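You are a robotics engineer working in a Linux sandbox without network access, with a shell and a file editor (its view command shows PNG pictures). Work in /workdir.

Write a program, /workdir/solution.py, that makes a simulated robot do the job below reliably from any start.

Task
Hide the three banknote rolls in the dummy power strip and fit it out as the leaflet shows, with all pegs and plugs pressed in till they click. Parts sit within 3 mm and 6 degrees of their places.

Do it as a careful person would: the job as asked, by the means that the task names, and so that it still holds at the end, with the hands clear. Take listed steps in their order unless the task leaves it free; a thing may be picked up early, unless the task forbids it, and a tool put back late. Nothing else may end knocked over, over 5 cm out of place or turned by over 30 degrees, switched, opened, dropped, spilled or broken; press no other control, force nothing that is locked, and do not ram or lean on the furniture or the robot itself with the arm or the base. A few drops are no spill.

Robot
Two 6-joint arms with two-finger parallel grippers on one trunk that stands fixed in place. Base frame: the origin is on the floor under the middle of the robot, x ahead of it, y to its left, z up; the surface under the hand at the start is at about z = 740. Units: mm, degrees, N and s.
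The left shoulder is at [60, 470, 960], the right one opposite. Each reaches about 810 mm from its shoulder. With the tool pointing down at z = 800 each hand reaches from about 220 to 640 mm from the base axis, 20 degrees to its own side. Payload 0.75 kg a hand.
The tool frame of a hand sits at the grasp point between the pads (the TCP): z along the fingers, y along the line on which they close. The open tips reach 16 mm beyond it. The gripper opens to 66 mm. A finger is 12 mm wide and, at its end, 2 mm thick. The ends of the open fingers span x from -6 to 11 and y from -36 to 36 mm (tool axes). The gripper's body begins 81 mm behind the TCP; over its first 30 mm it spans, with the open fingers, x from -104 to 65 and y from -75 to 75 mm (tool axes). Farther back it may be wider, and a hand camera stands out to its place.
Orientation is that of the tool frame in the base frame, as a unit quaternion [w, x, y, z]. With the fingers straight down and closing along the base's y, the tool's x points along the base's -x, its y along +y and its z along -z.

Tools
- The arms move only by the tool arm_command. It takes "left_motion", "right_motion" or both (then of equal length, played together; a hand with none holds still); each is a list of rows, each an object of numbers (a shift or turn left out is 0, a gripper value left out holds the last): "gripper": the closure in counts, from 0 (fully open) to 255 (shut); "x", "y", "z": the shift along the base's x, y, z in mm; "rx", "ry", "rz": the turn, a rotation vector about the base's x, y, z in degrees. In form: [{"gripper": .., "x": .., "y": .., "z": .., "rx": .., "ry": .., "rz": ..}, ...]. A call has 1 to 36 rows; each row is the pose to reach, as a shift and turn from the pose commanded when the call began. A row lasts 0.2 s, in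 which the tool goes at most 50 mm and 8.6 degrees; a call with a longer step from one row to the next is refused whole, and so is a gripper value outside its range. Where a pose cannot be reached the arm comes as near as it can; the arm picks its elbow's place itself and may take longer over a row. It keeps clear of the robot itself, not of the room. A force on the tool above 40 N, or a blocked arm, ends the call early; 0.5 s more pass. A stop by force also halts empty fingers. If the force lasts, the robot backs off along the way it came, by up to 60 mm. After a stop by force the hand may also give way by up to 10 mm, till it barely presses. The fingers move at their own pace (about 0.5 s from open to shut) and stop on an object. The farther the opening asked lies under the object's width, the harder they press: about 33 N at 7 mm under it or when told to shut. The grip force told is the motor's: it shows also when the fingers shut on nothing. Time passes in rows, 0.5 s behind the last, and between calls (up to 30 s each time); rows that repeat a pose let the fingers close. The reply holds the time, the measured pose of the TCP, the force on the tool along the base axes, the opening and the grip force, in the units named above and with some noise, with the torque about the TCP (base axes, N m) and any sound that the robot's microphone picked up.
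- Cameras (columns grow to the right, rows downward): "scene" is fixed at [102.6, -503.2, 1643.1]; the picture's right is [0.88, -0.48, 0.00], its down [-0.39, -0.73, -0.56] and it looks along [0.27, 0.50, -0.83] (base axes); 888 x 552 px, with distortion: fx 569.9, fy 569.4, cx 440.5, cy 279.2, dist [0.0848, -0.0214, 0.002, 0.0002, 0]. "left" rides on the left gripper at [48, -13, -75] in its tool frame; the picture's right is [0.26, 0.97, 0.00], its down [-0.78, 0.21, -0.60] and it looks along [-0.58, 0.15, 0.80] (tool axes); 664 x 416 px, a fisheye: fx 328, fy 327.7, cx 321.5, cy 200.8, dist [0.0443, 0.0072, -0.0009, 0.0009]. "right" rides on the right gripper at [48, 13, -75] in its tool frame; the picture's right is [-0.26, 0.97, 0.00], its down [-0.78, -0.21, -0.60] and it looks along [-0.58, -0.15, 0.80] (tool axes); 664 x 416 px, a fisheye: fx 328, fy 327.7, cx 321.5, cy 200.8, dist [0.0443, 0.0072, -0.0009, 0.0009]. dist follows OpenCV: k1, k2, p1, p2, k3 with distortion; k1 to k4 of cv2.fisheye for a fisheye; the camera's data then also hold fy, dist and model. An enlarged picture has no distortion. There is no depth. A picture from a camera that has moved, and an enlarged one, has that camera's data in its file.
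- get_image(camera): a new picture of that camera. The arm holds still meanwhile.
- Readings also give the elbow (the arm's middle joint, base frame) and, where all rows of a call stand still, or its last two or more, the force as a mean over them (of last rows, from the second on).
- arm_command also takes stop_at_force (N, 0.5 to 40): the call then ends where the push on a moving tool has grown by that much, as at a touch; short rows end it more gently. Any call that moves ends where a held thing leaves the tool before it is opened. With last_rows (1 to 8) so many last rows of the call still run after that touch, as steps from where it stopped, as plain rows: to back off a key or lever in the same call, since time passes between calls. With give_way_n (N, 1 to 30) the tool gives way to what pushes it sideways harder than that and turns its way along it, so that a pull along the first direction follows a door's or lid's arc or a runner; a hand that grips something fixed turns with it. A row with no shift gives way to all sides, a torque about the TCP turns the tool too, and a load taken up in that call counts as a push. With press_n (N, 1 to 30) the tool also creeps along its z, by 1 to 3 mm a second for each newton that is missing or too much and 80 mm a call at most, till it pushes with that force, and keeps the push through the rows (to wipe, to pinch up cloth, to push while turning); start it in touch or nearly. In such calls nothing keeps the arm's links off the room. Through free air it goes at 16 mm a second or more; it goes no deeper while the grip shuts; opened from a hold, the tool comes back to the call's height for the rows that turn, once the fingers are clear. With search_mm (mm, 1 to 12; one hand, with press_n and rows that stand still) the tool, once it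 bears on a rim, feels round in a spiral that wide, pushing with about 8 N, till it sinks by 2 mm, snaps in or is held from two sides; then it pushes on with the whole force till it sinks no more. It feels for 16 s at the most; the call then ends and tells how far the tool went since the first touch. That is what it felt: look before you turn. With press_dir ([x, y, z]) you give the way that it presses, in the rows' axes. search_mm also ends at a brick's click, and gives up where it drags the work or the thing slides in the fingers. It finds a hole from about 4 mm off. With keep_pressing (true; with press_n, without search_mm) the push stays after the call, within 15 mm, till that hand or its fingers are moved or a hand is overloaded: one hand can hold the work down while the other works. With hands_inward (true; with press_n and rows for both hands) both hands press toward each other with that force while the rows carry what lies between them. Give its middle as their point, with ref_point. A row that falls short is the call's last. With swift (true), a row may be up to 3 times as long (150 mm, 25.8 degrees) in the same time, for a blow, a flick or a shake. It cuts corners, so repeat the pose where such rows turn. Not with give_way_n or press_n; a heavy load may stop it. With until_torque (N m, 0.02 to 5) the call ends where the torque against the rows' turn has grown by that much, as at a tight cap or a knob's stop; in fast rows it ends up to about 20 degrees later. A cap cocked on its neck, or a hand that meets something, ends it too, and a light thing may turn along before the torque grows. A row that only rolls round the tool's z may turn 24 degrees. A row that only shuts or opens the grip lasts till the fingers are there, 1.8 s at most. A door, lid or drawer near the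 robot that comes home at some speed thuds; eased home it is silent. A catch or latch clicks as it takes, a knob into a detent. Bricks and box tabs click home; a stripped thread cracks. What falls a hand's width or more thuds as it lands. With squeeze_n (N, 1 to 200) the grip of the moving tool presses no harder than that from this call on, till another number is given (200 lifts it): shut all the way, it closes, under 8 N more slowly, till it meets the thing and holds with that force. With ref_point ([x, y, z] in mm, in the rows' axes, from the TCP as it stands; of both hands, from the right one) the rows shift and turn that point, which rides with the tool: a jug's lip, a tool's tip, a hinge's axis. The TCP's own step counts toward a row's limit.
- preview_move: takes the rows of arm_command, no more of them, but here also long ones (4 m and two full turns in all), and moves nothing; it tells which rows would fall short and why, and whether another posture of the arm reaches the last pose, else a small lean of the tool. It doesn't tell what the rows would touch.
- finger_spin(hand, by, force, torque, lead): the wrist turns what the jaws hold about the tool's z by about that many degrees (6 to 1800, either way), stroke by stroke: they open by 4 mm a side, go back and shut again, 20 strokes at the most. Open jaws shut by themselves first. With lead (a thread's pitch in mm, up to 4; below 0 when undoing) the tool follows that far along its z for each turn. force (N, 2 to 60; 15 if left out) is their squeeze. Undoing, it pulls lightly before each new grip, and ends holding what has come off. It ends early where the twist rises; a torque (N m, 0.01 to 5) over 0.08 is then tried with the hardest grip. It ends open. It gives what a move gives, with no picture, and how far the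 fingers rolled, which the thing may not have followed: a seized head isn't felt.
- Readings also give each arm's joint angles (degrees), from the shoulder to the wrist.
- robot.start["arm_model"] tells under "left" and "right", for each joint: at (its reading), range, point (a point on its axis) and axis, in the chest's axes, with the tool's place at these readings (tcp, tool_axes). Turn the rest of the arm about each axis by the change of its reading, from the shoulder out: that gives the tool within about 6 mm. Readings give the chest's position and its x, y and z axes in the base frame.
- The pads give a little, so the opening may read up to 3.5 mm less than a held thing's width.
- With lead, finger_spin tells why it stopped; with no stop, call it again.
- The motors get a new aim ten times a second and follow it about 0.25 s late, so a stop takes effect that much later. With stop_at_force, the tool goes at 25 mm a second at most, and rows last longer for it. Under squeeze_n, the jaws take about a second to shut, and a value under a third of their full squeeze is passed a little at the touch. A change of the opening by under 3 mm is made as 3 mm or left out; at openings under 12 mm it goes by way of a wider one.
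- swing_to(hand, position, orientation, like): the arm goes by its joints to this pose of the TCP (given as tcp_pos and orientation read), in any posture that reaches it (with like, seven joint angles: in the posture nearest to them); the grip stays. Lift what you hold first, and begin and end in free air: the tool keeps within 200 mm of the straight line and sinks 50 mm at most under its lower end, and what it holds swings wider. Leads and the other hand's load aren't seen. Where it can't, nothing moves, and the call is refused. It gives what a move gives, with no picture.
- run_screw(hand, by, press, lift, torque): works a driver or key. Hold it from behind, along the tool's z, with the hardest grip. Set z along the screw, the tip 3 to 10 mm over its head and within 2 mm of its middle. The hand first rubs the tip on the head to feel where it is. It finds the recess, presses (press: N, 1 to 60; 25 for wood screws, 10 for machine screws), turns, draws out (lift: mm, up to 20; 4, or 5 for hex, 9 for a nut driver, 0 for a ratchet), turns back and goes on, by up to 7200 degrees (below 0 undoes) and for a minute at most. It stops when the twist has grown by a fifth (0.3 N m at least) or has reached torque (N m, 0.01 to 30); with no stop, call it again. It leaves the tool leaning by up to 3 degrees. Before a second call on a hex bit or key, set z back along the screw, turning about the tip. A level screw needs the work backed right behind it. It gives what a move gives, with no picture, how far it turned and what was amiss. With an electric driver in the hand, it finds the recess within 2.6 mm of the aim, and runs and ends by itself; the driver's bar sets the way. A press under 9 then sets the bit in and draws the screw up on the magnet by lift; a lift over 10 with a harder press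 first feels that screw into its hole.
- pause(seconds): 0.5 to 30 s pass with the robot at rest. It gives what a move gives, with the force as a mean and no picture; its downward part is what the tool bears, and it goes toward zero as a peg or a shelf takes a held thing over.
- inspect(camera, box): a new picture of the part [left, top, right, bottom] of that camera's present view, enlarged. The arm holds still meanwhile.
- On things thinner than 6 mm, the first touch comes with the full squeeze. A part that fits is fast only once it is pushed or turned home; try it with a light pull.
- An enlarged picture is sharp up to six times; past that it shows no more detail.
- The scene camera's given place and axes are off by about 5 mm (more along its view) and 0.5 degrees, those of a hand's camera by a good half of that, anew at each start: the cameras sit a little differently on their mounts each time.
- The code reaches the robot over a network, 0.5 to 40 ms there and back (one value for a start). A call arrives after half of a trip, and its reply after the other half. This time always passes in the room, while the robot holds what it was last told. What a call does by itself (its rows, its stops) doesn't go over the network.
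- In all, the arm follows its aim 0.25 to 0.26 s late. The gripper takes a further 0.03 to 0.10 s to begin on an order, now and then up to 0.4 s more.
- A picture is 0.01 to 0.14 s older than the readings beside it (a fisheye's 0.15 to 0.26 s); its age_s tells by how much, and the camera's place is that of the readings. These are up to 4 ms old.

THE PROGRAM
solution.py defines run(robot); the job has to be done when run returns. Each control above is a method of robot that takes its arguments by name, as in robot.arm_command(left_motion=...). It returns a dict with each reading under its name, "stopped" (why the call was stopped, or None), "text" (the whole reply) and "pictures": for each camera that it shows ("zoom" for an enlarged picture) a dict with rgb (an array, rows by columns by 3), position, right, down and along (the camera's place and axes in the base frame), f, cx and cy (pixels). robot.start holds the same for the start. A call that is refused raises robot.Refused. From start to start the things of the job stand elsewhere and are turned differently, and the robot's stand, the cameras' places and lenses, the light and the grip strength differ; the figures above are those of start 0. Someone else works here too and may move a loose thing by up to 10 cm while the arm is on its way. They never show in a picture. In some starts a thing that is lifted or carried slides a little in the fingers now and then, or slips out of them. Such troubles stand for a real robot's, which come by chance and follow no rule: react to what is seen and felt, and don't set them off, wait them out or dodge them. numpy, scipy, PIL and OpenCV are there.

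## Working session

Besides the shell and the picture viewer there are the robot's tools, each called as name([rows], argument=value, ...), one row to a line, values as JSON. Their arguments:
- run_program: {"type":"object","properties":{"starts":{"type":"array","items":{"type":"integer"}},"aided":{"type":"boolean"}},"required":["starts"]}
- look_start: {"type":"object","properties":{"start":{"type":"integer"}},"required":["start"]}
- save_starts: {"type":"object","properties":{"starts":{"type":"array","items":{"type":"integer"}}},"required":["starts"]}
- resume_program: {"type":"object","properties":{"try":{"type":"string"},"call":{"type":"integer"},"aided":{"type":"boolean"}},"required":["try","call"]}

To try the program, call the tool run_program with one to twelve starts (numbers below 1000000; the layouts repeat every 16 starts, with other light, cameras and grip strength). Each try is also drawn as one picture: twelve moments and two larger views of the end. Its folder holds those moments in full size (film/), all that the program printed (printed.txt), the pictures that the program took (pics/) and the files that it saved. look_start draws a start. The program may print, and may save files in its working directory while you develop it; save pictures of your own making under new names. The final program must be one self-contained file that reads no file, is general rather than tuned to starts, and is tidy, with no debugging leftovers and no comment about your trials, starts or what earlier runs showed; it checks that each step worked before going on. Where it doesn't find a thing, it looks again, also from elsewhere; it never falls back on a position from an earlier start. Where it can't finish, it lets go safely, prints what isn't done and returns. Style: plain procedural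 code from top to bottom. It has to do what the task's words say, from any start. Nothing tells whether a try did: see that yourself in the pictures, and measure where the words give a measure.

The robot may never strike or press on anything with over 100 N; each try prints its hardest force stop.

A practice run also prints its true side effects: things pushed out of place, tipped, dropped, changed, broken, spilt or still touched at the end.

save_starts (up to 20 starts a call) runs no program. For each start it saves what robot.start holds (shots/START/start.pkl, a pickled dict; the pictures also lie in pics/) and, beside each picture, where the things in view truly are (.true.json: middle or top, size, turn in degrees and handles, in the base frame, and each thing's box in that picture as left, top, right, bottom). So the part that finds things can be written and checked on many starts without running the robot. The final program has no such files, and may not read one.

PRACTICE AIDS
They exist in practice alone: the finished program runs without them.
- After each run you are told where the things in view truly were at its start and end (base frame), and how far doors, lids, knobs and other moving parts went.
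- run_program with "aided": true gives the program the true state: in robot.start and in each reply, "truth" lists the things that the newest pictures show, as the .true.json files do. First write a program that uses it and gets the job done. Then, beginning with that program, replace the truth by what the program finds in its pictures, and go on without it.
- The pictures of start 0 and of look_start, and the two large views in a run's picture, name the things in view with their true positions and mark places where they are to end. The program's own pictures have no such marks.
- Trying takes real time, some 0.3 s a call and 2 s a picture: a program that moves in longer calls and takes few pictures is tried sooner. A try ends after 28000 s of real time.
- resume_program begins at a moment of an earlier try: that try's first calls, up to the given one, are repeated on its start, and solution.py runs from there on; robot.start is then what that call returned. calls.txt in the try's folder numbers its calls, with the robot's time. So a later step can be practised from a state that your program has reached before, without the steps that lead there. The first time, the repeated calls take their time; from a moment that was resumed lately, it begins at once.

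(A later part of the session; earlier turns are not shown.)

```bash
cd /workdir; cat src/d_kinematics.py src/e_arms.py src/f_look.py
```

```text
# ---------------------------------------------------------------- arm kinematics

HANDS = ('left', 'right')
SIDE = {'left': 1, 'right': -1}
ARM = {}
DOWNWARD = frame(np.diag([-1.0, 1, -1]))


def learn_links(hand, reading):
    model = reading['arm_model'][hand]
    points, angles = np.array(model['point']), model['at']
    upper = points[3] - points[1]
    ARM[hand] = {'shoulder': points[1] + np.round(reading['chest position']),
                 'upper': length(upper), 'fore': length(points[5] - points[3]),
                 'tool': length(model['tcp'] - points[5]),
                 'crook': np.degrees(np.arctan2(np.hypot(*upper[:2]), upper[2])) - angles[1]}


def spin(axis, degrees):
    """Rotation matrices about a coordinate axis (0, 1 or 2) for an array of angles."""
    c, s = np.cos(np.radians(degrees)), np.sin(np.radians(degrees))
    i, j = (axis + 1) % 3, (axis + 2) % 3
    rot = np.zeros(np.shape(degrees) + (3, 3))
    rot[..., axis, axis], rot[..., i, i], rot[..., j, j], rot[..., j, i], rot[..., i, j] = 1, c, c, s, -s
    return rot


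def chain(hand, q):
    """Tool pose, joint axes and a point on each axis, for the joint angles q."""
    arm, side = ARM[hand], SIDE[hand]
    waist = spin(2, -side * q[0])
    elbow = arm['shoulder'] + arm['upper'] * (waist @ spin(1, q[1] + arm['crook']))[:, 2]
    fore = waist @ spin(1, q[1] + q[2] - 90)
    wrist = elbow + arm['fore'] * fore[:, 0]
    rolled = fore @ spin(0, -side * q[3])
    tool = rolled @ spin(1, q[4]) @ spin(0, -side * q[5]) @ spin(1, 90)
    axes = [-side * EZ, waist[:, 1], waist[:, 1], -side * fore[:, 0], rolled[:, 1], -side * tool[:, 2]]
    points = [arm['shoulder'], arm['shoulder'], elbow, wrist, wrist, wrist]
    return frame(tool, wrist + arm['tool'] * tool[:, 2]), np.array(axes), np.array(points)


def forward(hand, q):
    return chain(hand, q)[0]


def jacobian(hand, q, point=None):
    """Shift (mm) of the point and turn (degrees) of the tool per degree of each joint."""
    pose, axes, points = chain(hand, q)
    lever = (pose[:3, 3] if point is None else point) - points
    return np.vstack([np.radians(np.cross(axes, lever)).T, axes.T])


def backward(hand, poses):
    """Joint angles (elbow up, wrist bent downward) for an array of tool poses, and the reach to spare."""
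    arm, side = ARM[hand], SIDE[hand]
    wrist = poses[..., :3, 3] - arm['tool'] * poses[..., :3, 2] - arm['shoulder']
    level, span = np.hypot(wrist[..., 0], wrist[..., 1]), length(wrist)
    a, b = arm['upper'], arm['fore']
    bend = np.degrees(np.arccos(np.clip((span ** 2 - a * a - b * b) / (2 * a * b), -1, 1)))
    lift = np.degrees(np.arccos(np.clip((span ** 2 + a * a - b * b) / (2 * a * span), -1, 1)))
    azimuth = np.degrees(np.arctan2(wrist[..., 1], wrist[..., 0]))
    shoulder = np.degrees(np.arctan2(level, wrist[..., 2])) - lift - arm['crook']
    elbow = bend + arm['crook']
    fore = spin(2, azimuth) @ spin(1, shoulder + elbow - 90)
    rest = np.swapaxes(fore, -1, -2) @ poses[..., :3, :3] @ spin(1, -90)
    pitch = np.degrees(np.arccos(np.clip(rest[..., 0, 0], -1, 1)))
    roll_a = np.degrees(np.arctan2(rest[..., 1, 0], -rest[..., 2, 0]))
    roll_b = np.degrees(np.arctan2(rest[..., 0, 1], rest[..., 0, 2]))
    return np.stack([-side * azimuth, shoulder, elbow, -side * roll_a, pitch, -side * roll_b], -1), a + b - span


def read_pose(hand, reading):
    w, x, y, z = reading[hand + '_orientation']
    return frame(Rotation.from_quat([x, y, z, w]).as_matrix(), reading[hand + '_tcp_pos'])


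def read_joints(hand, reading):
    """The joint readings, sharpened with the finer reading of the tool's place."""
    q = np.delete(reading[hand + '_joint angles'], 2)
    weights = np.array([0.5, 0.5, 0.5, 1, 1, 1])
    slope = jacobian(hand, q) * weights[:, None]
    miss = step_between(forward(hand, q), read_pose(hand, reading)) * weights
    return q + np.linalg.solve(slope.T @ slope + np.eye(6), slope.T @ miss)


# ---------------------------------------------------------------- where the hands truly are
# The readings err by the stand's place, by joint offsets, by the joints' flex under gravity and by a small
# local rest. A Kalman filter learns these errors from every picture of a hand's camera.

ROBOT = {}
PLACE, OFFSETS, FLEX, LOCAL = (slice(k, k + 6) for k in range(0, 24, 6))
ERROR_MEANS = np.r_[np.zeros(12), 0, -0.3, 0.5, 1.7, 1.7, 0, np.zeros(6)]
ERROR_SIGMAS = np.r_[8, 7, 7, 0.3, 0.3, 0.5, 0.9, 0.9, 0.8, 2.3, 1.4, 2.5, 0, 0.7, 0.7, 0.8, 1, 0, 0.9, 0.9, 0.9, 0.25, 0.25, 0.25]


def levers(hand, q):
    """The lever of the hand's weight about each joint, as a share of a link's length."""
    pose, axes, points = chain(hand, q)
    return -np.cross(axes, apply(pose, (0, 0, -110)) - points)[:, 2] / 300


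def stand_pose(hand):
    return motion(np.zeros(3), ARM[hand]['error'][PLACE]) @ ROBOT['stand']


def bent(hand, q):
    error = ARM[hand]['error']
    return q + error[OFFSETS] + error[FLEX] * levers(hand, q)


def tool_pose(hand, q=None):
    """The true pose of the tool in the board's frame, for the joint readings q or else the present ones."""
    q = ARM[hand]['joints'] if q is None else q
    return nudged(stand_pose(hand) @ forward(hand, bent(hand, q)), ARM[hand]['error'][LOCAL])


def joints_for(hand, pose):
    true = backward(hand, inverse(stand_pose(hand)) @ nudged(pose, -ARM[hand]['error'][LOCAL]))[0]
    q = true
    for _ in range(3):
        q = q + true - bent(hand, q)
    return q


def carried(lever):
    """How a step about one point reads about another point, which lies the lever away from it."""
    return np.block([[np.eye(3), np.radians(np.cross(np.eye(3), lever)).T], [np.zeros((3, 3)), np.eye(3)]])


def error_slopes(hand, point):
    """The tool's step about the point per unit of each error."""
    q = ARM[hand]['joints']
    joints = jacobian(hand, bent(hand, q), apply(inverse(stand_pose(hand)), point))
    return np.hstack([carried(point), joints, joints * levers(hand, q), carried(point - tool_pose(hand)[:3, 3])])


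def add_doubt(hand, which, mm, degrees):
    ARM[hand]['doubt'][which, which] += spread(mm, degrees)


def take_readings(reply):
    ROBOT['clock'] = reply['clock']
    for hand in HANDS:
        arm, q = ARM[hand], read_joints(hand, reply)
        keep = np.ones(24)
        keep[LOCAL] = np.exp(-length(q - arm['joints']) / 40)
        arm['error'] = arm['error'] * keep
        arm['doubt'] = arm['doubt'] * np.outer(keep, keep) + np.diag((1 - keep ** 2) * ERROR_SIGMAS ** 2)
        arm['joints'], arm['width'] = q, reply[hand + '_grip_width']


def learn_arms(start):
    for hand in HANDS:
        learn_links(hand, start)
        q = read_joints(hand, start)
        ARM[hand].update(joints=q, aim=q + sag(hand, q), error=ERROR_MEANS, doubt=np.diag(ERROR_SIGMAS ** 2), load=None,
                         camera=inverse(forward(hand, q)) @ new_view(start['pictures'][hand])['pose'],
                         width=start[hand + '_grip_width'])


def gripper_bodies(pose, width):
    return [(PALM, pose)] + [(FINGERS[side], pose @ shift(0, side * width / 2, 0)) for side in (-1, 1)]


def link_bodies(hand, q):
    _, axes, points = chain(hand, bent(hand, q))
    bodies = [(LENS, tool_pose(hand, q))]
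    for start, end in ((points[1], points[2]), (points[2], points[3])):
        along = unit(end - start)
        bodies.append((LINK, stand_pose(hand) @ frame(np.c_[along, axes[1], np.cross(along, axes[1])], start)))
    return bodies


def robot_bodies(camera):
    """What of the robot can stand in the way of that camera."""
    bodies = [(STAND, ROBOT['stand'])]
    for hand in HANDS:
        bodies += gripper_bodies(tool_pose(hand), ARM[hand]['width'])[camera == hand:]
        bodies += link_bodies(hand, ARM[hand]['joints']) if camera != hand else []
    return bodies


# ---------------------------------------------------------------- moving the arms
# A joint stays put until its aim leads it by more than its friction, so each aim is set that much ahead.

FRICTION = np.array([0.18, 0.17, 0.38, 0.15, 0.27, 0.21])
LOAD_FRICTION = np.array([0, 0.63, 0.13, 0, 0, 0])
CREEP = np.array([0.1, 0.02, 0.15, 0.04, 0.12, 0.1])
SAG = np.array([0, -0.75, -0.3, 0, 0, 0])
ROW_KEYS = ('x', 'y', 'z', 'rx', 'ry', 'rz')


def sag(hand, q):
    return SAG * levers(hand, q)


def play(hand, q=None):
    """By how much each joint's aim may differ from it before it moves."""
    return FRICTION + LOAD_FRICTION * np.abs(levers(hand, ARM[hand]['joints'] if q is None else q))


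def lead(hand):
    """By how much each joint's aim is ahead of it."""
    arm = ARM[hand]
    return arm['aim'] - arm['joints'] - sag(hand, arm['joints'])


def idle_lead(hand):
    return lead(hand).clip(-play(hand), play(hand))


def learn_lead(hand, before, gain):
    """After a move in free air, the joints that turned are at the end of their play and the others within it."""
    turned = ARM[hand]['joints'] - before
    surely = np.clip((np.abs(turned) - CREEP * play(hand)) / 0.3, 0, 1)
    ARM[hand]['aim'] = ARM[hand]['aim'] + gain * (surely * np.sign(turned) * play(hand) * (1 - CREEP)
                                                  + (1 - surely) * idle_lead(hand) - lead(hand))


def closure(width):
    """The gripper's counts for an opening."""
    return int(round(np.interp(width, [0, 5.9, 18.9, 35, 50, 66], [255, 230, 180, 120, 60, 0])))


def command(poses, width=None, **options):
    """Send each hand its list of aims, given as poses in the robot's base frame. Returns the last reply."""
    for first in range(0, len(next(iter(poses.values()))), 36):
        for hand, path in poses.items():
            start = forward(hand, ARM[hand]['aim'])
            rows = [dict(zip(ROW_KEYS, step_between(start, pose).round(3).tolist())) for pose in path[first:first + 36]]
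            if width is not None:
                rows[0]['gripper'] = closure(width)
            options[hand + '_motion'] = rows
            ARM[hand]['aim'] = backward(hand, path[first:first + 36][-1])[0]
        reply = ROBOT['api'].arm_command(**options)
        take_readings(reply)
        if reply['stopped']:
            for hand in poses:
                ARM[hand]['aim'] = ARM[hand]['joints']
            break
    return reply


def follow(paths, width=None, pace=1.0):
    """Take each hand through its joint waypoints. Returns whether they ran to the end."""
    aims, before = {}, {}
    for hand, path in paths.items():
        q, ahead, aims[hand] = ARM[hand]['joints'], lead(hand).clip(-play(hand), play(hand)) / play(hand), [ARM[hand]['aim']]
        for goal in path:
            ahead = np.where(np.abs(goal - q) > 0.03, np.sign(goal - q), ahead)
            aims[hand] += [p + sag(hand, p) + ahead * play(hand, p) for p in np.linspace(q, goal, 2 + int(length(goal - q) / 8))]
            q = goal
        before[hand] = np.where((q - ARM[hand]['joints']) * ahead > 1.5, ahead, 0)
    spans = {}
    for hand, path in aims.items():
        poses = [forward(hand, aim) for aim in path]
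        spans[hand] = np.cumsum([0] + [1e-6 + max(*distance(a, b) / (40, 7), np.abs(p - q).max() / 7)
                                       for a, b, p, q in zip(poses, poses[1:], path, path[1:])])
    longest = max(span[-1] for span in spans.values()) / pace
    speeds = np.minimum(1, 0.2 * np.minimum(2 * np.arange(1, 4 + int(longest + 1)), np.arange(3 + int(longest + 1), 0, -1)))
    shares = np.r_[np.cumsum(speeds) / speeds.sum(), 1, 1]
    reply = command({hand: [forward(hand, np.array([np.interp(share * spans[hand][-1], spans[hand], column)
                                                    for column in np.transpose(aims[hand])])) for share in shares]
                     for hand in paths}, width)
    for hand in () if reply['stopped'] else paths:
        learn_lead(hand, ARM[hand]['joints'] - before[hand], 1)
    return not reply['stopped']


def straight(goals, **options):
    """Move each tool on a straight line to its goal."""
    steps = {hand: step_between(tool_pose(hand), goal) for hand, goal in goals.items()}
    count = 1 + int(max(length(step) for step in steps.values()) / 15)
    return follow({hand: [joints_for(hand, nudged(tool_pose(hand), step * k / count)) for k in range(1, count + 1)]
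                   for hand, step in steps.items()}, **options)


def nudge(goals, spots, free=True):
    """Bring a spot of each tool (in its own frame) to where it is at the goal, by a pure shift of the aim.

    Small turns of the aim are not followed well, so the shift is solved from how the joints take up their play.
    """
    poses, before = {}, {hand: ARM[hand]['joints'] for hand in goals}
    for hand, goal in goals.items():
        q, ahead, spot, slack = before[hand], lead(hand), apply(tool_pose(hand), spots[hand]), play(hand)
        wanted = apply(goal, spots[hand]) - spot
        slopes = jacobian(hand, bent(hand, q), apply(inverse(stand_pose(hand)), spot))[:3]
        turns = np.linalg.inv(jacobian(hand, ARM[hand]['aim']))[:, :3]
        wanted, offsets = wanted * min(1, 15 / (length(wanted) + 1e-6)), np.zeros((1, 3))
        for scatter in (4 + length(wanted) / 2) * 0.62 ** np.arange(12):
            offsets = np.vstack([offsets, offsets[RANDOM.integers(len(offsets), size=400)] + scatter * RANDOM.normal(size=(400, 3))])
            after = ahead + offsets @ turns.T
            moves = after - (1 - CREEP) * after.clip(-slack, slack)
            costs = length((moves @ slopes.T - wanted) * (1, 1, 0.5)) ** 2 + 0.15 * length(moves * length(slopes.T)) + 0.002 * length(offsets) ** 2 / (1 + length(wanted))
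            offsets = offsets[np.argsort(costs)[:10]]
        poses[hand] = [shift(offsets[0]) @ forward(hand, ARM[hand]['aim'])] * 4
    stopped = command(poses)['stopped']
    for hand in goals if free and not stopped else ():
        learn_lead(hand, before[hand], 0.6)
    return not stopped


def misses(goals, spots):
    return np.array([apply(tool_pose(hand), spots[hand]) - apply(goal, spots[hand]) for hand, goal in goals.items()])


def settle(goals, spots, tolerance, tries=5):
    """Nudge the spots until each is within the tolerance of its goal; a miss in height counts less."""
    for _ in range(tries):
        off = [hand for hand, miss in zip(goals, misses(goals, spots)) if length(miss * (1, 1, 0.35)) > tolerance]
        if not off or not nudge({hand: goals[hand] for hand in off}, spots):
            break
    return length(misses(goals, spots) * (1, 1, 0.35)).max()


def set_width(hands, width, **options):
    return command({hand: [forward(hand, ARM[hand]['aim'])] * 4 for hand in hands}, width, **options)


# ---------------------------------------------------------------- looking
# A part is a dict of its shape, its pose (None while it is lost) and the covariance of that pose.

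PARTS = {}


def body(part):
    return part['shape'], part['pose']


def placed_parts(*but):
    """The parts that lie somewhere known."""
    but = but + tuple(ARM[hand]['load'] for hand in HANDS)
    return [part for part in PARTS.values() if part['pose'] is not None and not any(part is other for other in but)]


def screens_for(*parts):
    """Everything that may hide these parts."""
    return [BOARD] + [body(other) for other in PARTS.values()
                      if other['pose'] is not None and not any(other is part for part in parts)]


def tempered(information, mm=0.15, degrees=0.1):
    """The information, limited by how true the shapes are."""
    return information @ np.linalg.inv(np.eye(6) + spread(mm, degrees) @ information)


def narrowed(covariance, information):
    return covariance @ np.linalg.inv(np.eye(6) + information @ covariance)


def place_view(hand, view):
    view.update(pose=tool_pose(hand) @ ARM[hand]['camera'], screens=robot_bodies(hand), camera=hand)
    if ARM[hand]['load'] is not None:
        ARM[hand]['load']['pose'] = tool_pose(hand) @ ARM[hand]['grip']
    return view


def holders(part):
    return [hand for hand in HANDS if ARM[hand]['load'] is part]


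def hand_view(hand):
    return place_view(hand, new_view(ROBOT['api'].get_image(camera=hand)['pictures'][hand]))


def hand_doubt(hand, point):
    slopes = error_slopes(hand, point)
    return slopes @ ARM[hand]['doubt'] @ slopes.T


def correct_hand(hand, pivot, step, information, covariance):
    """Take the hand's share of a fitted step; the covariance is that of the hand and the fitted bodies together."""
    arm = ARM[hand]
    gain = arm['doubt'] @ error_slopes(hand, pivot).T
    weights = np.linalg.solve(covariance + 1e-9 * np.eye(6), step)
    pose = inverse(motion(pivot, hand_doubt(hand, pivot) @ weights)) @ tool_pose(hand)
    arm['error'] = arm['error'] - gain @ weights
    arm['error'][LOCAL] += step_between(tool_pose(hand), pose)
    arm['doubt'] = arm['doubt'] - gain @ information @ np.linalg.inv(np.eye(6) + covariance @ information) @ gain.T


def take_bearings(hand, view, *but):
    """Correct the hand's pose by the board and the seated parts in the view. Returns the share that matched."""
    known = [part for part in placed_parts(*but) if part['seated']]
    bodies, pivot, best = [BOARD] + [body(part) for part in known], tool_pose(hand)[:3, 3], None
    for mm, degrees in ((0, 0), (4, 1)):
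        covariance = hand_doubt(hand, pivot) + spread(mm, degrees)
        step, information, count, share = fit([view], bodies, screens_for(*known)[1:], pivot, covariance)
        if best is None or share > best[0] + 0.15:
            best = share, step, information, covariance, mm, degrees
        if share > 0.55 or count < 60:
            break
    share, step, information, covariance, mm, degrees = best
    if share > 0.35 and count > 25:
        add_doubt(hand, LOCAL, mm, degrees)
        correct_hand(hand, pivot, step, tempered(information), covariance)
        place_view(hand, view)
    return share


def look(hand, *but):
    view = hand_view(hand)
    take_bearings(hand, view, *but)
    view['doubt'] = hand_doubt(hand, apply(view['pose'], (0, 0, 150)))
    return view


def observe(part, view):
    """Sharpen the pose of a lying part, and of the hand whose view it is."""
    hand, pivot = view['camera'], part['pose'][:3, 3]
    doubt = part['doubt'] + spread(0.3, 0.3, 0.1, 0.1, 0.1, 0.5)
    covariance = doubt + hand_doubt(hand, pivot)
    step, information, _, _ = fit([view], [body(part)], screens_for(part), pivot, covariance)
    seen, information = inverse(view['pose']) @ nudged(part['pose'], step), tempered(information, 0.2, 0.3)
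    correct_hand(hand, pivot, step, information, covariance)
    part['pose'] = place_view(hand, view)['pose'] @ seen
    part['doubt'] = doubt - doubt @ information @ np.linalg.inv(np.eye(6) + covariance @ information) @ doubt


def observe_grip(view, doubt):
    """Sharpen the pose of the held part in the hand whose view it is, after adding this doubt (in tool axes)."""
    arm = ARM[view['camera']]
    part, tool = arm['load'], tool_pose(view['camera'])
    axes, pivot = np.kron(np.eye(2), tool[:3, :3]), apply(tool, PINCH)
    covariance = axes @ (arm['grip doubt'] + doubt) @ axes.T
    step, information, _, share = fit([view], [(part['shape'], tool @ arm['grip'])], screens_for(part), pivot, covariance)
    return share, inverse(tool) @ motion(pivot, step) @ tool @ arm['grip'], axes.T @ narrowed(covariance, tempered(information, 0.2, 0.3)) @ axes


def calibrate_camera(hand, views):
    """Find how the camera sits on the hand from pictures of its open fingers."""
    arm = ARM[hand]
    views = [dict(view, pose=arm['camera'], screens=[]) for view in views]
    pivot = arm['camera'][:3, 3]
    step, _, _, share = fit(views, [(finger_lines(arm['width']), frame())], [], pivot, spread(2.5, 0.3))
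    if share > 0.4:
        arm['camera'] = inverse(motion(pivot, step)) @ arm['camera']
    return share


def find_board(picture):
    """Place the robot's base frame and the leaflet in the board's frame by a picture of the scene camera."""
    view, best = new_view(picture), None
    camera, bodies = view['pose'], [BOARD, (PARTS['deck']['shape'], PARTS['deck']['homes'][0])]
    for _ in range(5):
        ROBOT['stand'] = stand = shift(-528, -50, -748)
        for covariance in (spread(60, 60, 6, 0.6, 0.6, 1.5), spread(2, 0.3)):
            view['pose'] = stand @ camera
            step, _, _, share = fit([view], bodies, [], np.zeros(3), covariance)
            ROBOT['stand'] = stand = inverse(motion(np.zeros(3), step)) @ stand
            view['screens'] = robot_bodies('scene')
        if best is None or share > best[0]:
            best = share, stand, view['screens']
        if share > 0.65:
            break
        view['screens'] = []
    share, stand, view['screens'] = best
    view['pose'] = stand @ camera
    ROBOT['stand'] = motion(view['pose'][:3, 3], np.r_[0, 0, 0, step_between(stand, frame())[3:5], 0]) @ stand
    find_leaflet(view)
    ROBOT.pop('heights', None)
    return share > 0.5


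def find_leaflet(view):
    guess, best = shift(135, 10, TABLE) @ turn(EY, 32), (0.0, None)
    for _ in range(4):
        step, _, _, share = fit([view], [(LEAFLET, guess)], [], guess[:3, 3], spread(22, 45, 1.5, 0.3, 2.5, 4))
        best = max(best, (share, nudged(guess, step)), key=lambda pair: pair[0])
        if best[0] > 0.75:
            break
    ROBOT['leaflet'] = best[1] if best[0] > 0.45 else shift(100, 10, TABLE) @ turn(EY, 28)
```

```bash
cd /workdir; cat src/g_space.py src/h_find.py
```

```text
# ---------------------------------------------------------------- free space

CELL = 2.0
MAP_CORNER = np.array([-800.0, -760.0])
MAP_SIZE = (620, 740)


def map_cells(points):
    cell = ((points[..., :2] - MAP_CORNER) / CELL).astype(np.int32)
    return cell[..., 0].clip(0, MAP_SIZE[0] - 1), cell[..., 1].clip(0, MAP_SIZE[1] - 1)


def draw_heights(heights, bodies):
    for corners, planes in zip(*solids_of(bodies)):
        cell = np.stack(map_cells(corners), 1)
        low, high = cell.min(0), cell.max(0) + 1
        mask = cv2.fillConvexPoly(np.zeros(high - low, np.uint8), cv2.convexHull(np.ascontiguousarray((cell - low)[:, ::-1])), 1)
        x, y = (MAP_CORNER[k] + CELL * (np.arange(low[k], high[k]) + 0.5) for k in (0, 1))
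        top = np.full(mask.shape, corners[:, 2].max())
        for a, b, c, d in planes[planes[:, 2] > 0.3]:
            top = np.minimum(top, -(a * x[:, None] + b * y + d) / c)
        patch = heights[low[0]:high[0], low[1]:high[1]]
        patch[:] = np.where(mask > 0, np.maximum(patch, top), patch)
    return heights


def height_map(*but):
    """The height of everything but these parts and the held ones."""
    if 'heights' not in ROBOT:
        room = [BOARD, (LEAFLET, ROBOT['leaflet']), (STAND, ROBOT['stand']), (WALL, frame())]
        ROBOT['heights'] = draw_heights(np.full(MAP_SIZE, TABLE, np.float32), room)
    bodies = [body(part) for part in placed_parts(*but)]
    return draw_heights(ROBOT['heights'].copy(), bodies) if bodies else ROBOT['heights'].copy()


def widened(heights, mm):
    size = 2 * int(round(mm / CELL)) + 1
    return cv2.dilate(heights, cv2.getStructuringElement(cv2.MORPH_ELLIPSE, (size, size)))


def skin(shape, pitch, margin=0.0):
    """Points on the surface of a shape whose solids have eight corners each, blown up by the margin."""
    points = []
    for corners in shape['corners'][:, :8]:
        corners = (corners + margin * np.sign(corners - corners.mean(0))).reshape(2, 2, 2, 3)
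        counts = [2 + int(length(np.diff(corners, axis=k)).max() / pitch) for k in range(3)]
        shares = grid(*[np.linspace(0, 1, count) for count in counts])
        weights = np.stack([1 - shares, shares], -1)[np.any(shares % 1 == 0, 1)]
        points.append(np.einsum('ni,nj,nk,ijkl->nl', weights[:, 0], weights[:, 1], weights[:, 2], corners))
    return np.vstack(points)


FINGER_SKIN = np.vstack([skin({'corners': FINGERS[1]['corners'][:1]}, 5.5), skin({'corners': FINGERS[1]['corners'][1:]}, 14, 1.5)])
PALM_SKIN = np.vstack([skin(PALM, 30, 4), skin(LENS, 24, 3)])
PALM_CORNERS = np.vstack([skin(PALM, 200, 4), skin(LENS, 200, 3)])


def gripper_points(width, rough=False):
    finger, palm = (FINGERS[1]['corners'][:, :8].reshape(-1, 3), PALM_CORNERS) if rough else (FINGER_SKIN, PALM_SKIN)
    finger = finger + (0, width / 2, 0)
    return np.vstack([finger, finger * (1, -1, 1), palm])


def headroom(heights, poses, points):
    """For each pose, the least height of the points above the map."""
    moved = points.astype(np.float32) @ np.swapaxes(poses[..., :3, :3], -1, -2).astype(np.float32)
    moved += poses[..., None, :3, 3].astype(np.float32)
    return np.min(moved[..., 2] - heights[map_cells(moved)], -1)


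def strain(hand, poses):
    """How awkward each tool pose is for the arm; infinite where it is out of reach."""
    q = backward(hand, inverse(stand_pose(hand)) @ poses)[0]
    margins = np.stack([q[..., 0] + 45, 95 - q[..., 0], q[..., 1] + 30, 68 - q[..., 1], 168 - q[..., 2], 165 - np.abs(q[..., 3]),
                        q[..., 4] - 14, 120 - q[..., 4], 165 - np.abs(q[..., 5]), 1.2 * (q[..., 2] - 33)], -1)
    cost = np.sum(np.square(np.clip(1 - margins / 25, 0, 1)), -1) * 0.4 + np.abs(q[..., 3]) / 600 + np.abs(q[..., 5]) / 900
    return np.where(margins.min(-1) > 0, cost, np.inf)


def hand_points(hand):
    """Points of the gripper and of what it holds, in the tool's frame."""
    arm = ARM[hand]
    held = [] if arm['load'] is None else [apply(arm['grip'], np.vstack([arm['load']['points'], arm['load']['shape']['faces'][:, :3]]))]
    return np.vstack([gripper_points(arm['width'])] + held)


def raised(hand, pose, height):
    """Joint angles for the pose lifted by the height, drawn in toward the shoulder where the reach ends."""
    pose = shift(0, 0, height) @ pose
    for _ in range(int(height / 6)):
        if joints_for(hand, pose)[2] > 42:
            break
        pose = shift(3 * unit((apply(stand_pose(hand), ARM[hand]['shoulder']) - pose[:3, 3]) * (1, 1, 0))) @ pose
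    return joints_for(hand, pose)


def route(hand, goal):
    """Joint waypoints to the goal, as low as the things on the way allow."""
    heights, points, start = widened(height_map(), 8), hand_points(hand), tool_pose(hand)
    best = None
    for level, homeward in itertools.product((0, 45, 70, 100, 140, 190, 250), (0, 0.4)):
        path = [raised(hand, pose, max(0, level - pose[2, 3])) for pose in (start, goal)]
        path.insert(1, (1 - homeward) * np.mean(path, 0) + homeward * HOME)
        count = 3 + int(length(path[2] - path[0]) / 5)
        poses = np.array([tool_pose(hand, q) for a, b in zip(path, path[1:]) for q in np.linspace(a, b, count)])
        away = np.minimum(length(poses[:, :2, 3] - start[:2, 3]), length(poses[:, :2, 3] - goal[:2, 3]))
        slack = np.min(headroom(heights, poses, points) - np.minimum(22, 4 + away / 2))
        if best is None or slack > best[0]:
            best = slack, level, path
        if slack > 0:
            break
    _, level, path = best
    rise, fall = ([raised(hand, pose, height) for height in np.arange(0, level - pose[2, 3], 25)] for pose in (start, goal))
    return rise[1:] + path + fall[::-1]


def travel(hand, goal, **options):
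    return follow({hand: route(hand, goal)}, **options)


HOME = np.array([25.0, -15, 100, 0, 85, 0])


def park(hand):
    if length(ARM[hand]['joints'] - HOME) > 5:
        travel(hand, tool_pose(hand, HOME))


def other(hand):
    return HANDS[1 - HANDS.index(hand)]


def viewpoint(hand, point, gap, direction=EZ):
    """A free pose from which the hand's camera looks at the point from about that direction, and its cost."""
    poses = np.array([shift(point) @ turn(EZ, yaw) @ turn(EY, -tilt) @ DOWNWARD for yaw in range(0, 360, 20) for tilt in range(-50, 51, 10)])
    poses = np.concatenate([poses @ shift(5, 0, -gap - more) for more in (0, 40, 90, 150)])
    cameras = poses[:, :3, :3] @ ARM[hand]['camera'][:3, 3] + poses[:, :3, 3]
    costs = strain(hand, poses) + 4 * (1 - unit(cameras - point) @ direction) + length(cameras - point) / 150
    costs[headroom(widened(height_map(), 14), poses, gripper_points(66)) < 25] = np.inf
    return costs.min(), hand, poses[np.argmin(costs)]


# ---------------------------------------------------------------- finding the parts

FLAT = spread(2.5, 2.5, 0.4, 0.7, 0.7, 6)
LEANING = spread(3, 3, 4, 7, 7, 6)
BOARD_TINT = {}


def colour_gains(view):
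    """For each pixel of the picture at half size and each colour, from -1 (surely not it) to 1 (surely it)."""
    if 'gains' not in view:
        logs = np.log(cv2.resize(view['rgb'], None, fx=0.5, fy=0.5, interpolation=cv2.INTER_AREA) + 10)
        faces = visible_faces(view, [BOARD], screens_for()[1:])
        faces = faces[faces[:, 6] == COLOURS.index('board')]
        if len(faces) > 12 or view['camera'] not in BOARD_TINT:
            BOARD_TINT[view['camera']] = np.median(sample(logs, project(view, faces[:, :3]) / 2), 0)
        red, green, blue = np.moveaxis(logs - BOARD_TINT[view['camera']], -1, 0)
        features = red - green, blue - green, (red + green + blue) / 3
        fits = np.array([-4 * np.log1p(sum(((f - m) / s) ** 2 for f, m, s in zip(features, tint, tint[3:])) / 6)
                         - float(np.log(np.prod(tint[3:]))) for tint in TINTS.values()])
        view['gains'] = np.tanh((fits - fits.max(0) + 2) / 1.5)
    return view['gains']


def agreement(view, bodies, screens, blur, moves=np.zeros((1, 2))):
    """How well the bodies' colours and edges agree with the picture, for each move (pixels) of them.

    Returns the mean for the colours, the area seen, the mean for the edges and the length seen.
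    """
    faces, edges, gains = visible_faces(view, bodies, screens), visible_edges(view, bodies, screens), colour_gains(view)
    pixels, across = edge_pixels(view, edges)
    colour = gains[(faces[:, 6].astype(int),) + cells(gains[0], (project(view, faces[:, :3]) + moves[:, None]) / 2 - 0.25)]
    area, outline = faces[:, 7].sum() + 1e-6, edges[:, 6].sum() + 1e-6
    return colour @ faces[:, 7] / area, area, on_edges(view, pixels + moves[:, None], across, blur) @ edges[:, 6] / outline, outline


def merit(colour, area, edge, outline):
    return colour * area + 12 * (edge - 0.4) * outline


def screens_before(view, point, radius, screens):
    """The solids that reach into the line of sight to the ball round the point, as one body."""
    corners, planes = solids_of(screens + view['screens'])
    eye, centres = view['pose'][:3, 3], corners.mean(1)
    share = np.clip((centres - eye) @ (point - eye) / length(point - eye) ** 2, 0, 1)
    near = length(eye + share[:, None] * (point - eye) - centres) < radius + length(corners - centres[:, None]).max(1)
    return [({'corners': corners[near], 'planes': planes[near]}, frame())]


def ground(points):
    """The height of the board or the table under the points."""
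    return np.where((np.abs(points[..., 0] + 75) < 159) & (np.abs(points[..., 1]) < 419), 0.0, TABLE)


def likely_spots(part, colour, view, raised_up):
    """Places on the ground, or on top of other things, where a colour of the part shows that nothing known explains."""
    xs, ys = np.arange(-290, 330, 4), np.arange(-560, 620, 4)
    points = np.stack(np.meshgrid(xs, ys, [0.0], indexing='ij'), -1).reshape(-1, 3)
    heights = height_map(part)[map_cells(points)]
    points[:, 2] = heights if raised_up else ground(points)
    usable = (heights < 65) & ((heights > ground(points) + 1) == raised_up)
    middles, eye = points + apply(part['rests'][0], part['middle']), view['pose'][:3, 3]
    gains = colour_gains(view)
    pixels = cells(gains[0], project(view, middles) / 2)
    gain = gains[colour][pixels].clip(0) * in_picture(view, middles) * (length(middles - eye) < 420)
    if colour == COLOURS.index('white'):
        gain *= np.where(ground(points) < 0, 0.6, 1) * (1.3 - 0.5 * gains[COLOURS.index('grey')][pixels].clip(0))
    alike = [body(other) for other in placed_parts(part) if np.any(other['shape']['faces'][:, 6] == colour)
             or other['name'] == 'deck']
    alike += [(BASE, frame())] * (COLOURS[colour] in ('white', 'black'))
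    some = np.nonzero(gain > 0)[0]
    far = middles[some] + 60 * unit(middles[some] - eye)
    gain[some[hidden(far, eye, alike + view['screens'] + [(LEAFLET, ROBOT['leaflet'])])]] = 0
    gain = gain.reshape(len(xs), len(ys)).astype(np.float32)
    size = np.sqrt(np.sum(part['shape']['faces'][part['shape']['faces'][:, 6] == colour, 7])) / 28
    blobs = cv2.GaussianBlur(gain, (0, 0), size) - 0.8 * cv2.GaussianBlur(gain, (0, 0), 3 * size)
    peaks = np.nonzero(((blobs == cv2.dilate(blobs, np.ones((9, 9)))) & (blobs > 0.07)).ravel() & usable)[0]
    return [(blobs.ravel()[k], points[k]) for k in peaks]


def rough_poses(part, view, spot, screens, count):
    """The resting poses near the spot that agree best with the view."""
    middle = spot + apply(part['rests'][0], part['middle'])
    offsets = grid(*[np.arange(-15, 16, 3)] * 2, [0])
    moves = project(view, middle + offsets) - project(view, middle)
    screens, view = screens_before(view, middle, part['radius'], screens), dict(view, screens=[])
    found = []
    for k, rest in enumerate(part['rests']):
        folds = len(part['twins']) if abs(rest[2, 2]) > 0.999 else 1
        for yaw in np.arange(0, 360 / folds, 15):
            pose = shift(spot) @ turn(EZ, yaw) @ rest
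            merits = merit(*agreement(view, [(part['shape'], pose)], screens, 2 * pixels_per_mm(view, middle), moves))
            found.append((merits.max() * (1 - 0.1 * (k > 0)), shift(offsets[np.argmax(merits)]) @ pose))
    return [pose for _, pose in sorted(found, key=lambda pair: -pair[0])[:count]]


def rating(part, pose, view, screens):
    """The merit of the pose, how much of the part is in view and the quality (up to 1) of the match."""
    blur = max(1.3, 0.8 * pixels_per_mm(view, pose[:3, 3]))
    colour, area, edge, outline = agreement(view, [(part['shape'], pose)], screens, blur)
    seen = 4 * area / part['shape']['faces'][:, 7].sum()
    return merit(colour[0], area, edge[0], outline), seen, 0.4 * colour[0] + 0.6 * (edge[0] - 0.3) / 0.55


def best_of(part, view, guesses, screens, doubts=(FLAT, LEANING)):
    """Fit each guess and keep the best, as a dict of its pose, doubt and rating."""
    edge_distances(view)
    results = []
    for doubt in doubts:
        for guess in guesses:
            pivot = guess[:3, 3]
            pose = nudged(guess, fit([view], [(part['shape'], guess)], screens, pivot, doubt + view['doubt'])[0])
            worth, seen, quality = rating(part, pose, view, screens)
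            results.append({'merit': worth - 0.06 * abs(worth) * (doubt is LEANING), 'seen': seen, 'quality': quality,
                            'pose': pose, 'guess': guess, 'doubt': doubt})
        results.sort(key=lambda result: -result['merit'])
        guesses = [result['guess'] for result in results[:3]]
    return results[0]


def is_found(result, least=0.55):
    return result is not None and result['quality'] > least and result['seen'] > 0.3


def search(part, views):
    """Look for the part in the views. Returns the best result, which may be a poor one, or None."""
    screens, results = screens_for(part), []
    taken = [other['pose'][:3, 3] for other in placed_parts(part)]
    homes = [pose for pose in [part['last']] + part['homes'] if pose is not None and all(length(pose[:3, 3] - t) > 12 for t in taken)]
    for pose, view in itertools.product(homes, views):
        _, seen, quality = rating(part, pose, view, screens)
        if seen > 0.3 and quality > 0.1:
            results.append(best_of(part, view, [pose], screens, [FLAT]))
    if not part['sites'] and not any(is_found(result, 0.7) for result in results):
        guesses = [shift(offset) @ homes[0] for offset in grid((-50, -25, 0, 25), range(-100, 101, 25), [0])]
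        results += [best_of(part, view, guesses, screens, [spread(10, 10, 0.5, 0.3, 0.3, 3)]) for view in views]
    for raised_up in (False, True) if part['sites'] else ():
        spots = [pair + (view,) for view in views for colour in part['colours'] for pair in likely_spots(part, colour, view, raised_up)]
        for _, spot, view in sorted(spots, key=lambda triple: -triple[0])[:4]:
            if any(is_found(result, 0.75) for result in results):
                break
            results.append(best_of(part, view, rough_poses(part, view, spot, screens, 6), screens))
    heights, middles = height_map(part), [apply(result['pose'], part['middle']) for result in results]
    results = [result for result, middle in zip(results, middles) if heights[map_cells(middle)] < middle[2] or not part['sites']]
    return max(results, key=lambda result: result['quality'] * min(1, result['seen'] / 0.5), default=None)


def adopt(part, result):
    """Take the result as the part's pose, in the one of its look-alike turns that is nearest to the last pose."""
    twins = list(part['twins']) + [turn(EX, 180) @ twin for twin in part['twins'] if part['name'].startswith('roll')]
    last = next(pose for pose in [part['last']] + part['homes'] + [frame()] if pose is not None)
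    part['pose'] = part['last'] = max((result['pose'] @ twin for twin in twins), key=lambda pose: np.sum(pose[:3, :3] * last[:3, :3]))
    part['doubt'] = result['doubt']


def lose(part):
    part.update(last=part['last'] if part['pose'] is None else part['pose'], pose=None, seated=False)


def look_at(point, gap, direction=EZ, hands=HANDS):
    """A view of the point by the hand that is better placed for it, or None if neither gets there."""
    cost, hand, pose = min((viewpoint(hand, point, gap, direction) for hand in hands), key=lambda choice: choice[0])
    if cost == np.inf:
        return None
    clear_for(hand, pose)
    travel(hand, pose, width=66)
    return look(hand)


def clear_for(hand, pose):
    """Park the other hand unless it is far from where this one goes."""
    there = tool_pose(other(hand))[:3, 3]
    if SIDE[hand] * (pose[1, 3] - there[1]) < 380 or SIDE[hand] * (tool_pose(hand)[1, 3] - there[1]) < 380:
        park(other(hand))


SURVEY = [(x, side * y, 10) for side in (1, -1) for x, y in ((-100, 90), (-160, 310), (-10, 330), (130, 290))] + [(110, -120, 10)]


def look_for(parts, spots):
    """Look down at one spot after another until all the parts are found."""
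    views = []
    for spot in spots:
        view = look_at(np.array(spot, float), 150)
        views += [view] if view else []
        for part in parts:
            result = search(part, [view]) if view and part['pose'] is None else None
            if is_found(result, 0.75) and result['seen'] > 0.5:
                adopt(part, result)
        if all(part['pose'] is not None for part in parts):
            return
    for part in parts:
        result = search(part, views) if part['pose'] is None else None
        if is_found(result):
            adopt(part, result)


def locate(part):
    """Make sure of the part's pose from close by, and look for it if it has gone. Returns whether it is found."""
    for attempt in range(4):
        if part['pose'] is None:
            near = np.zeros(3) if part['last'] is None else part['last'][:3, 3]
            look_for([part], [near * (1, 1, 0)] + sorted(SURVEY, key=lambda spot: length(spot - near)))
        if part['pose'] is None:
            return False
        middle, axis = apply(part['pose'], part['middle']), part['pose'][:3, 2]
        slant = 0.6 * axis * (1, 1, 0) + 0.3 * attempt * unit(RANDOM.normal(size=3)) * (1, 1, 0)
        view = look_at(middle, 75 if part['sites'] else 150, unit(EZ - slant))
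        if view is None:
            continue
        screens, guesses = screens_for(part), [part['pose']]
        if part['sites']:
            floor = ground(middle) if apply(part['pose'], part['points'])[:, 2].min() < 4 else apply(part['pose'], part['points'])[:, 2].min()
            guesses += rough_poses(part, view, np.r_[middle[:2], floor], screens, 6)
        result = best_of(part, view, guesses, screens)
        if not is_found(result, 0.6):
            lose(part)
            result = search(part, [view])
        if is_found(result, 0.6):
            adopt(part, result)
            observe(part, view)
            if length(apply(part['pose'], part['middle']) - middle) < 25:
                return True
    return part['pose'] is not None
```

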